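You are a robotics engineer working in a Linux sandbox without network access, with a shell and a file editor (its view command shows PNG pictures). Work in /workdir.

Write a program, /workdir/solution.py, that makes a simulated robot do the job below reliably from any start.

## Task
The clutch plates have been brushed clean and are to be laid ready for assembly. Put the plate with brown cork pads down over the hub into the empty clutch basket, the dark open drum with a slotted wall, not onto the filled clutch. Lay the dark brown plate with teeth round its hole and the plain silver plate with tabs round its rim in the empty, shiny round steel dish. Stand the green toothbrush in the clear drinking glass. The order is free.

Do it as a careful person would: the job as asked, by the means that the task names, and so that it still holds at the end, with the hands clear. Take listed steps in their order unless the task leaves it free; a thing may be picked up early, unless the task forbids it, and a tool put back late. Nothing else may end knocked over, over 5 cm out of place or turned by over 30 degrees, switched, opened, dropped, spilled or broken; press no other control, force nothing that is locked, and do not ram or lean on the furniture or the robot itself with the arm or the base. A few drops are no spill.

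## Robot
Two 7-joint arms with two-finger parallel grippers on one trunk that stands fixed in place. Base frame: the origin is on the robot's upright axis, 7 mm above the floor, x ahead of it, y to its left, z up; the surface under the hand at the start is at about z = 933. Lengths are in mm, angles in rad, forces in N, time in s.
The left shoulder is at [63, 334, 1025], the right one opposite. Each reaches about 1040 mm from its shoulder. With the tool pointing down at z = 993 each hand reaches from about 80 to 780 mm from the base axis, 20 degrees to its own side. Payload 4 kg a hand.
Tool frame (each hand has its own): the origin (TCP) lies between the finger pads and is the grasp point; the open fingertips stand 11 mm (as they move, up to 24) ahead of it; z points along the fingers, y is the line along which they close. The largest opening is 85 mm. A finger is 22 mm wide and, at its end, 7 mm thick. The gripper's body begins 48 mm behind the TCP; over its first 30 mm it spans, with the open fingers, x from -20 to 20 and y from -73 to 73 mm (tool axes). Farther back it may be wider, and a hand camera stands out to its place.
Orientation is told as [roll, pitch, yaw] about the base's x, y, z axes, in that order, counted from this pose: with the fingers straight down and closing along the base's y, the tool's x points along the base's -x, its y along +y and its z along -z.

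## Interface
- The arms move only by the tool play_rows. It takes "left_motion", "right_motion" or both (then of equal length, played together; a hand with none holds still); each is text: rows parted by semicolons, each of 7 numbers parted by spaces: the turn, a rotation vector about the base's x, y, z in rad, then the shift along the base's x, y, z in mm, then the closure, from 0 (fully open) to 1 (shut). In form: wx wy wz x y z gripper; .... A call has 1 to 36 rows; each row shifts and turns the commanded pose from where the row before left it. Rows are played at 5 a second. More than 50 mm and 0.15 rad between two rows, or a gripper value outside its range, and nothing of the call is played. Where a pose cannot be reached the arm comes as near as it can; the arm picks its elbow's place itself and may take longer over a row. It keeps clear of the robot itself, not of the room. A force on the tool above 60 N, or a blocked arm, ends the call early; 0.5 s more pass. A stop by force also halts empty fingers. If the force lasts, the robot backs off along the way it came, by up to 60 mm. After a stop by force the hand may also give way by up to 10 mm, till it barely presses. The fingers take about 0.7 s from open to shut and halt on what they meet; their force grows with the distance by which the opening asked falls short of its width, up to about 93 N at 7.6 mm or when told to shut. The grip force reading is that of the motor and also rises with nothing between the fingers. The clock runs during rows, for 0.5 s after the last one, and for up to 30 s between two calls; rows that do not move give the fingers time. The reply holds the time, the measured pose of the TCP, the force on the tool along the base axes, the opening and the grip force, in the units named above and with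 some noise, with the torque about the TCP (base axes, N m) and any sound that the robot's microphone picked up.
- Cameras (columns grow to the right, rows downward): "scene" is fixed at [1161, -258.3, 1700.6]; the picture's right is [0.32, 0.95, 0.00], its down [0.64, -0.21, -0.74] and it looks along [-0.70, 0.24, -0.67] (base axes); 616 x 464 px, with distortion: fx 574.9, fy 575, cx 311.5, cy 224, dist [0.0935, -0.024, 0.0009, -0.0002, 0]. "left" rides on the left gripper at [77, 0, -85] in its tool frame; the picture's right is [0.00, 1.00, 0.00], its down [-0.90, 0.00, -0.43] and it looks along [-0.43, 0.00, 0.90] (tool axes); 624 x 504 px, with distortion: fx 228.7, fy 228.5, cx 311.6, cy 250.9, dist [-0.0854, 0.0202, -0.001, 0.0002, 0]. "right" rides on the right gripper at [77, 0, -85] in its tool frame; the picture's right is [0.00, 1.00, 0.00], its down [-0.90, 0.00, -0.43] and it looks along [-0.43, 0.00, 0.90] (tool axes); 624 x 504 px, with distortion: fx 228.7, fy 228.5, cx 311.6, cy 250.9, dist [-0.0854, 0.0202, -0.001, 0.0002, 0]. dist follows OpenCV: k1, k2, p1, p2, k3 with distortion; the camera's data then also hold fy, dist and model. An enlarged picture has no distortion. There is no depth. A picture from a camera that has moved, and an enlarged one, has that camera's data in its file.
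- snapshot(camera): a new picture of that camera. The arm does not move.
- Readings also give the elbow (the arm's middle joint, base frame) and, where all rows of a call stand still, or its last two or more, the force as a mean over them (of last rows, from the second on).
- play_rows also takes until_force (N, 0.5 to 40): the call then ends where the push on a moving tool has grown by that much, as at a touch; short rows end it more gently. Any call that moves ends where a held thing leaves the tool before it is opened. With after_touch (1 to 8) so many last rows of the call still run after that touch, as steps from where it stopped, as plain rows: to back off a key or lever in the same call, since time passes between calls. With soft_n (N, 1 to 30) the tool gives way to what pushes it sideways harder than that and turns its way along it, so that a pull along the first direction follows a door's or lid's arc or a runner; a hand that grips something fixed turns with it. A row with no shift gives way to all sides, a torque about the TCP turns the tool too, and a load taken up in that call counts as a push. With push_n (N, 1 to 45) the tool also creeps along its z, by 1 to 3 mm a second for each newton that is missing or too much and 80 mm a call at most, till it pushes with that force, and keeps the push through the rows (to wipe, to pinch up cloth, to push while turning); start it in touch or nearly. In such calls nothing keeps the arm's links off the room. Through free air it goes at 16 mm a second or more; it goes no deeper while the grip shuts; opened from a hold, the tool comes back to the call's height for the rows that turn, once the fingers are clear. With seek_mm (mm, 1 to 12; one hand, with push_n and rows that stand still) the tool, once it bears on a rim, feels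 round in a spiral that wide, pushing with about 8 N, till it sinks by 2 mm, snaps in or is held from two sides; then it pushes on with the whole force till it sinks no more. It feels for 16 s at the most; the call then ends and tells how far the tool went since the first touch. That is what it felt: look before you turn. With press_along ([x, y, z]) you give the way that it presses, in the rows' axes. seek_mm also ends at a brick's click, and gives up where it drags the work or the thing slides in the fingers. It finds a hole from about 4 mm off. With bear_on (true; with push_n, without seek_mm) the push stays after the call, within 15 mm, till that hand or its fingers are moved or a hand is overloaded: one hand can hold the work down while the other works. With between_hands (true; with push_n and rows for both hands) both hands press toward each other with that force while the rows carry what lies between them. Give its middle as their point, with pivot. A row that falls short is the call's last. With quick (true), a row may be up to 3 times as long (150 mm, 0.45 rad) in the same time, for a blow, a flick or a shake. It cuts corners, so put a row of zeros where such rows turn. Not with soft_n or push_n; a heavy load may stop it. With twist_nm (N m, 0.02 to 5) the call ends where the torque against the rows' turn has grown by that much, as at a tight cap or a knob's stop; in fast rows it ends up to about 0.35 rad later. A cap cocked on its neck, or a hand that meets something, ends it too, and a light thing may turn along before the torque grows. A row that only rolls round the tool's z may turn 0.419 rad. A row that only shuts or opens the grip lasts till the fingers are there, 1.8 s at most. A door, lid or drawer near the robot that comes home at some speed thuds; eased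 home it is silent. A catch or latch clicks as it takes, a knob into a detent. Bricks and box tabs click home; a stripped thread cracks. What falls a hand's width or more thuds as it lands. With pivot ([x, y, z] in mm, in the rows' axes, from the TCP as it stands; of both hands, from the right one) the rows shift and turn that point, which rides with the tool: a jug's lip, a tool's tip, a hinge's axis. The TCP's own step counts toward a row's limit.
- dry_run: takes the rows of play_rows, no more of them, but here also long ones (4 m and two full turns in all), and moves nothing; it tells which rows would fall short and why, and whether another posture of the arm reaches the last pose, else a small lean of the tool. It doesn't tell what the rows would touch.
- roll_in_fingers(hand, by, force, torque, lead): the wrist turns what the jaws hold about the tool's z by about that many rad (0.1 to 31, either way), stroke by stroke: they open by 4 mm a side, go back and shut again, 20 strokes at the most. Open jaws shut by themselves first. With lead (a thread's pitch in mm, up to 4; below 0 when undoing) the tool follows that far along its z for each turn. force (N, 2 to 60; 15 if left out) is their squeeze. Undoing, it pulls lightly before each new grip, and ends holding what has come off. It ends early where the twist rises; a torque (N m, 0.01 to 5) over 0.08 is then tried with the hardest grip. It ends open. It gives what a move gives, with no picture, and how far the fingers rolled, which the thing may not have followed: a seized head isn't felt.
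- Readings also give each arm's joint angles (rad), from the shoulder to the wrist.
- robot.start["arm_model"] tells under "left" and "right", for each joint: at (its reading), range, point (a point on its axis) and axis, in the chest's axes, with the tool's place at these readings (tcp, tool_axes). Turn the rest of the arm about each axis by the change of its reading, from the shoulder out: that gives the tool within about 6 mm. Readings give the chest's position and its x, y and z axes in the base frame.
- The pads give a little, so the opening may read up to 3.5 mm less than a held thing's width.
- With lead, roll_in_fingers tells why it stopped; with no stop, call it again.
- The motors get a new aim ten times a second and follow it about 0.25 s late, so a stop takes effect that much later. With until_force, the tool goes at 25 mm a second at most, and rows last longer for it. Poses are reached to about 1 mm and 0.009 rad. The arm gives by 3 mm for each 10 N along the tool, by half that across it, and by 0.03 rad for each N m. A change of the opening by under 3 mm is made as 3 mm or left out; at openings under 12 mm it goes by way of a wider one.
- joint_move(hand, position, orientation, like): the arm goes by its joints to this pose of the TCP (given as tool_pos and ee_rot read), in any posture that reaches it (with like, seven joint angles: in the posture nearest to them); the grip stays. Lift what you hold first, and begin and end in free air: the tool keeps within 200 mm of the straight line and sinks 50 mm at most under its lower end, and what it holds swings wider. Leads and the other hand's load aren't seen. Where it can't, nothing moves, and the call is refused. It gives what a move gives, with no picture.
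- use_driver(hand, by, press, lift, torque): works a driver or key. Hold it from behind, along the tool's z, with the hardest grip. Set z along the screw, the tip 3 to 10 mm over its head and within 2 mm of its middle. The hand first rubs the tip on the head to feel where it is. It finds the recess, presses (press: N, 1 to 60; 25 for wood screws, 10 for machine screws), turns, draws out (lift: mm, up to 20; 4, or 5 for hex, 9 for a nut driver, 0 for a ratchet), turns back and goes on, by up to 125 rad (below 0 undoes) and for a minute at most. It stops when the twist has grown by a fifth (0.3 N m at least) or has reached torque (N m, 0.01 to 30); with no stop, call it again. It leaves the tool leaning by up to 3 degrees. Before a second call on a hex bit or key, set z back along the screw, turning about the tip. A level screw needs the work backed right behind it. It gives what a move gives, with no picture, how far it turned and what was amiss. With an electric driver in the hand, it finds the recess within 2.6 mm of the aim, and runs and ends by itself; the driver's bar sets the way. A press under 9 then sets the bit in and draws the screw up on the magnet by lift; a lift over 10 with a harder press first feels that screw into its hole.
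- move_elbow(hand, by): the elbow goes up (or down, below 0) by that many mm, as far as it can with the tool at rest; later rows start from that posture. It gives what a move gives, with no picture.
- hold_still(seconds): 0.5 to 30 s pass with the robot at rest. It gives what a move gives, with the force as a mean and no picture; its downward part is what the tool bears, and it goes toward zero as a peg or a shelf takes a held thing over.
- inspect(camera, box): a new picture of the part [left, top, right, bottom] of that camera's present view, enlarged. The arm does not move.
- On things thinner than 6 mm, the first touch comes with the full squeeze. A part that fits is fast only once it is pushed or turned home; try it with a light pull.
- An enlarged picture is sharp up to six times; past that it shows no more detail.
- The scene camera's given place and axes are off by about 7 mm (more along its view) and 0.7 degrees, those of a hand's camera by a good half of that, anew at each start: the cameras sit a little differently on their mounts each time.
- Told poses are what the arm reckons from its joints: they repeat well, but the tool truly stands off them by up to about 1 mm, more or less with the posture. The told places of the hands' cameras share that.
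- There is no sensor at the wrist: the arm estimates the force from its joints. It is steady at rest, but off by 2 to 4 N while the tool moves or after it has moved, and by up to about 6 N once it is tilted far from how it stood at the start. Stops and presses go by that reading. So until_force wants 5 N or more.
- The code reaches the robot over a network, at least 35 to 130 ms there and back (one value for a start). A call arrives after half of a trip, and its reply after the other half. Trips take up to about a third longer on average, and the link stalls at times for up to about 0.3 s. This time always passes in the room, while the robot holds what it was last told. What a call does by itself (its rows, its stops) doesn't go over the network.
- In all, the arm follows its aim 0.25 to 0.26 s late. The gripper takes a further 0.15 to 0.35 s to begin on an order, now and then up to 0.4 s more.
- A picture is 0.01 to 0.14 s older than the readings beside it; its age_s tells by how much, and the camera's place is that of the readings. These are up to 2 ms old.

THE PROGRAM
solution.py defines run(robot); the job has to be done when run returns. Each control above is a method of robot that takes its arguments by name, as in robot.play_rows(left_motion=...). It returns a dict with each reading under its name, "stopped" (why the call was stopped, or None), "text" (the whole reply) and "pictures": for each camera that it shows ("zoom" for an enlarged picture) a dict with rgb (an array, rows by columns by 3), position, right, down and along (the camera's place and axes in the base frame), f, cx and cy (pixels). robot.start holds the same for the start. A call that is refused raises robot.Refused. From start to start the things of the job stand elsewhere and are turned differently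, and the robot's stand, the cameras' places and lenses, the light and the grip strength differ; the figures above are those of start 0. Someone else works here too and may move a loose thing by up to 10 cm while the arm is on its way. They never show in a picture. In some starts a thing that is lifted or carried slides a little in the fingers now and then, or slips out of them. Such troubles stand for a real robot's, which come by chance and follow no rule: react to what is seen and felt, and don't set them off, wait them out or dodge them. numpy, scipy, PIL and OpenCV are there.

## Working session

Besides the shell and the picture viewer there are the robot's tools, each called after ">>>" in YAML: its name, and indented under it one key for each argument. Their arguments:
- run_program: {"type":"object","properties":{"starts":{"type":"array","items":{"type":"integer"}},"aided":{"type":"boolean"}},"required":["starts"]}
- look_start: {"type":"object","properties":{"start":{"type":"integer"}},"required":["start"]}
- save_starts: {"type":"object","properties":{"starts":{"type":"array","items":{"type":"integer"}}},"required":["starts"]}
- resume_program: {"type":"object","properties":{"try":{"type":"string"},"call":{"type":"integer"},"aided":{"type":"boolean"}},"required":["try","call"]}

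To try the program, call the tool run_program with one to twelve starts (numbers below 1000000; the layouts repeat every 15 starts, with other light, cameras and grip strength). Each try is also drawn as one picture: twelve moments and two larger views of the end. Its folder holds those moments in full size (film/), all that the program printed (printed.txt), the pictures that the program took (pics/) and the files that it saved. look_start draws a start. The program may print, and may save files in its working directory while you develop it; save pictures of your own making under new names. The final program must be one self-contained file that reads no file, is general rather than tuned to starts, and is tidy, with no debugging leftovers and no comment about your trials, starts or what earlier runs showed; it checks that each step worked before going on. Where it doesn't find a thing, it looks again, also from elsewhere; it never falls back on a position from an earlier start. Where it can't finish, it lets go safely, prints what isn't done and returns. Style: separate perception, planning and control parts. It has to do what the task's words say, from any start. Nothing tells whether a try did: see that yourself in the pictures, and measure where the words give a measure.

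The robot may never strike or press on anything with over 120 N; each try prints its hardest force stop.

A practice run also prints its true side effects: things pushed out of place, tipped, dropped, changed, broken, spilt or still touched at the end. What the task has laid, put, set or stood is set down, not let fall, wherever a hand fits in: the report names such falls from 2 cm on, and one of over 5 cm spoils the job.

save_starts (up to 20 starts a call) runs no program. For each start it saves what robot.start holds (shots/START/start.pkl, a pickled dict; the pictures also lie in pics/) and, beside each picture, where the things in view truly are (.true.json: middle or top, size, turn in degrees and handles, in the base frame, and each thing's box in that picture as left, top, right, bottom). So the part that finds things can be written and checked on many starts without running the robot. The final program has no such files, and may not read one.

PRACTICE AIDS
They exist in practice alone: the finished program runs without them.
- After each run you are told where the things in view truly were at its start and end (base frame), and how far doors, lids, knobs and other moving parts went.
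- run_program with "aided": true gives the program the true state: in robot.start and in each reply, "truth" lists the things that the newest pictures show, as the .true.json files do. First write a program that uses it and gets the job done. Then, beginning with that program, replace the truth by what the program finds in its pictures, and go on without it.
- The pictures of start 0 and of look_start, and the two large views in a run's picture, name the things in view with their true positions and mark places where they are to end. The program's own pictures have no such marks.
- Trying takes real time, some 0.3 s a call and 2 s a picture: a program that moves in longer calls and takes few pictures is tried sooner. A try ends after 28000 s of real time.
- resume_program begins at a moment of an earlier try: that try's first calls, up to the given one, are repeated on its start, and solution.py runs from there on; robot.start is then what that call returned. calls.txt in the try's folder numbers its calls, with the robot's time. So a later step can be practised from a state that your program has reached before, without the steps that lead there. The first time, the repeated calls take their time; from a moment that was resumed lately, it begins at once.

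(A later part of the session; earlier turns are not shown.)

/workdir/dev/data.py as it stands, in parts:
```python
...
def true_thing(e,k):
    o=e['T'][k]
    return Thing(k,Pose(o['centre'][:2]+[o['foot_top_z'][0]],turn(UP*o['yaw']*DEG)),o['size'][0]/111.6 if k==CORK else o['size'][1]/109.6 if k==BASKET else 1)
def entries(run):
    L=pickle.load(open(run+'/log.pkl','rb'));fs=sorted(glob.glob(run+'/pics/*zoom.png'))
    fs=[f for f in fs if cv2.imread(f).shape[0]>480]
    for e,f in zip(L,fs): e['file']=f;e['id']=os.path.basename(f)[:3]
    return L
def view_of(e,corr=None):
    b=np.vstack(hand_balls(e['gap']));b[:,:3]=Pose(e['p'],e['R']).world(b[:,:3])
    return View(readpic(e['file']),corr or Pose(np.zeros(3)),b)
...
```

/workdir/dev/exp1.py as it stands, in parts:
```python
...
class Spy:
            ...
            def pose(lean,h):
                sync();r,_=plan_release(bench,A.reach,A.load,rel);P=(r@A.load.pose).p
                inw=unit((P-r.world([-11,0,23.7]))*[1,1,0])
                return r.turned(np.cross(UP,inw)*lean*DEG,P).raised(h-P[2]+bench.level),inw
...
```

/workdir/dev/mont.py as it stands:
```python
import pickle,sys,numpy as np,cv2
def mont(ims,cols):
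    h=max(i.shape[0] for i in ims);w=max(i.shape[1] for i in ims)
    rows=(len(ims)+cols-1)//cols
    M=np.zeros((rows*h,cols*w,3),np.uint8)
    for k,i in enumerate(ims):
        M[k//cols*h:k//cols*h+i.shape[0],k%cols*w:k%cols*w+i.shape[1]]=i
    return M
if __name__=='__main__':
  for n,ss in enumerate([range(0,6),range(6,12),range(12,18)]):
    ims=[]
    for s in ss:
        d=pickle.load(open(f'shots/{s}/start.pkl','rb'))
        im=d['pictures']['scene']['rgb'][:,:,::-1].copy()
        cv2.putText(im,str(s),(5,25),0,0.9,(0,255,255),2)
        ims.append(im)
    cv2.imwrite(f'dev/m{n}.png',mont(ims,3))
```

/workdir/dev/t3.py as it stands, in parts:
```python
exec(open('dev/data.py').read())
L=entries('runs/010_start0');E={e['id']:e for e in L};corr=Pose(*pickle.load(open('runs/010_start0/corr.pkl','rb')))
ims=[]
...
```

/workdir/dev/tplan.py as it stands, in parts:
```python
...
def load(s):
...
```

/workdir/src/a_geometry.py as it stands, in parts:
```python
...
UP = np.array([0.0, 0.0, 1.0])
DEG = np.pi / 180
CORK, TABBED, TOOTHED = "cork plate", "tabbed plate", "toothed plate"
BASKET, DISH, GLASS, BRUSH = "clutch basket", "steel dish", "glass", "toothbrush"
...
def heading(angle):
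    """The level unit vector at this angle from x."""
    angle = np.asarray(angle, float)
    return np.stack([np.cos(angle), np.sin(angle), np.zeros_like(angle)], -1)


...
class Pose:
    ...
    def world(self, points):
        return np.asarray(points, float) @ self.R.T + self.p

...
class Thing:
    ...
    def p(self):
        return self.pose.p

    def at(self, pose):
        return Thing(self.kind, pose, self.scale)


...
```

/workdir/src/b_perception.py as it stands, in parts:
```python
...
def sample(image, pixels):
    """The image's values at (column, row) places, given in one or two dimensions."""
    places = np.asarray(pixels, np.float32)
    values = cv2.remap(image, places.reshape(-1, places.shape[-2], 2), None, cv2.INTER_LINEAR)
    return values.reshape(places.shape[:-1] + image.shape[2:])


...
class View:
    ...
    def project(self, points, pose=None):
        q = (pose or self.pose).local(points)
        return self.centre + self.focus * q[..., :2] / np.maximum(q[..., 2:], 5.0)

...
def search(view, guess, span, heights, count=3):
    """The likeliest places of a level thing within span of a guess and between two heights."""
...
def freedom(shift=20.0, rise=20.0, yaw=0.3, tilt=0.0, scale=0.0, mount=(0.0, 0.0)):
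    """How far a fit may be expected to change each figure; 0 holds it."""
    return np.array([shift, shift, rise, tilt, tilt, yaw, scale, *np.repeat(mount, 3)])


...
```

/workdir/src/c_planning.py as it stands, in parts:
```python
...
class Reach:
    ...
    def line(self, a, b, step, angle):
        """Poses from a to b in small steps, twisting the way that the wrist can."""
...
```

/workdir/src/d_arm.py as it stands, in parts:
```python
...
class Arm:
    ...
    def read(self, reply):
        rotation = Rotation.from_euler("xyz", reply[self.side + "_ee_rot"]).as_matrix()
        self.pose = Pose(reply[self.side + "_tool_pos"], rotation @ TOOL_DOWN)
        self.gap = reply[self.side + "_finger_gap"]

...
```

View /workdir/dev/a.png

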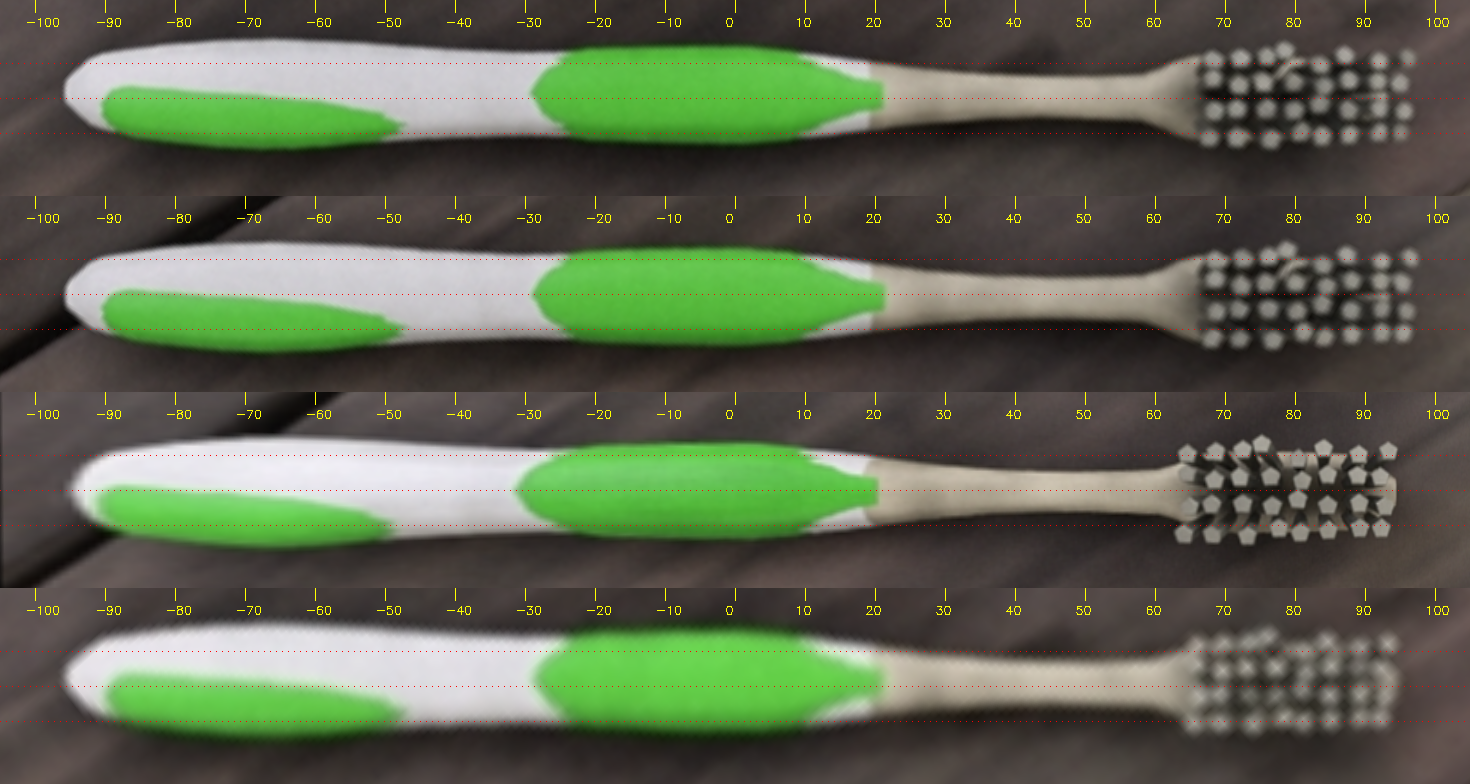

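```bash
cd /workdir; cat > dev/t4.py <<'E'
exec(open('dev/data.py').read())
L=entries('runs/010_start0');E={e['id']:e for e in L};corr=Pose(*pickle.load(open('runs/010_start0/corr.pkl','rb')))
ims=[]
for i,k,r0,r1,z in (('057',TOOTHED,22,38,1.6),('029',TABBED,47,58,1.6),('081',CORK,35,58,2.6),('020',BASKET,48,58,22.3)):
    e=E[i];v=view_of(e,corr);tt=true_thing(e,k);c=search(v,tt,30,(tt.p[2]-8,tt.p[2]+8));t=c[0][0];t=t.at(Pose(t.p,tt.pose.R))
    t=fit(v,t,freedom(yaw=0 if k==TOOTHED else .3)).thing
    a=np.arange(-30,150,.1)*DEG;r=np.arange(r1,r0,-.1)
    P=(r[:,None,None]*heading(a)[None]+UP*z)*t.scale
    im=sample(v.rgb,v.project(t.pose.world(P)))[:,:,::-1].astype(np.uint8).copy()
    for x in range(-30,150,5): cv2.line(im,((x+30)*10,0),((x+30)*10,8),(0,255,255));cv2.putText(im,str(x),((x+30)*10-8,20),0,.35,(0,255,255))
    for y in range(r0+1,r1,2): im[(r1-y)*10,::10]=(0,0,255);cv2.putText(im,str(y),(0,(r1-y)*10+4),0,.35,(0,255,0))
    ims.append(im)
cv2.imwrite('dev/a.png',np.vstack(ims))
E
python3 dev/t4.py
```

```text
(no output)
```

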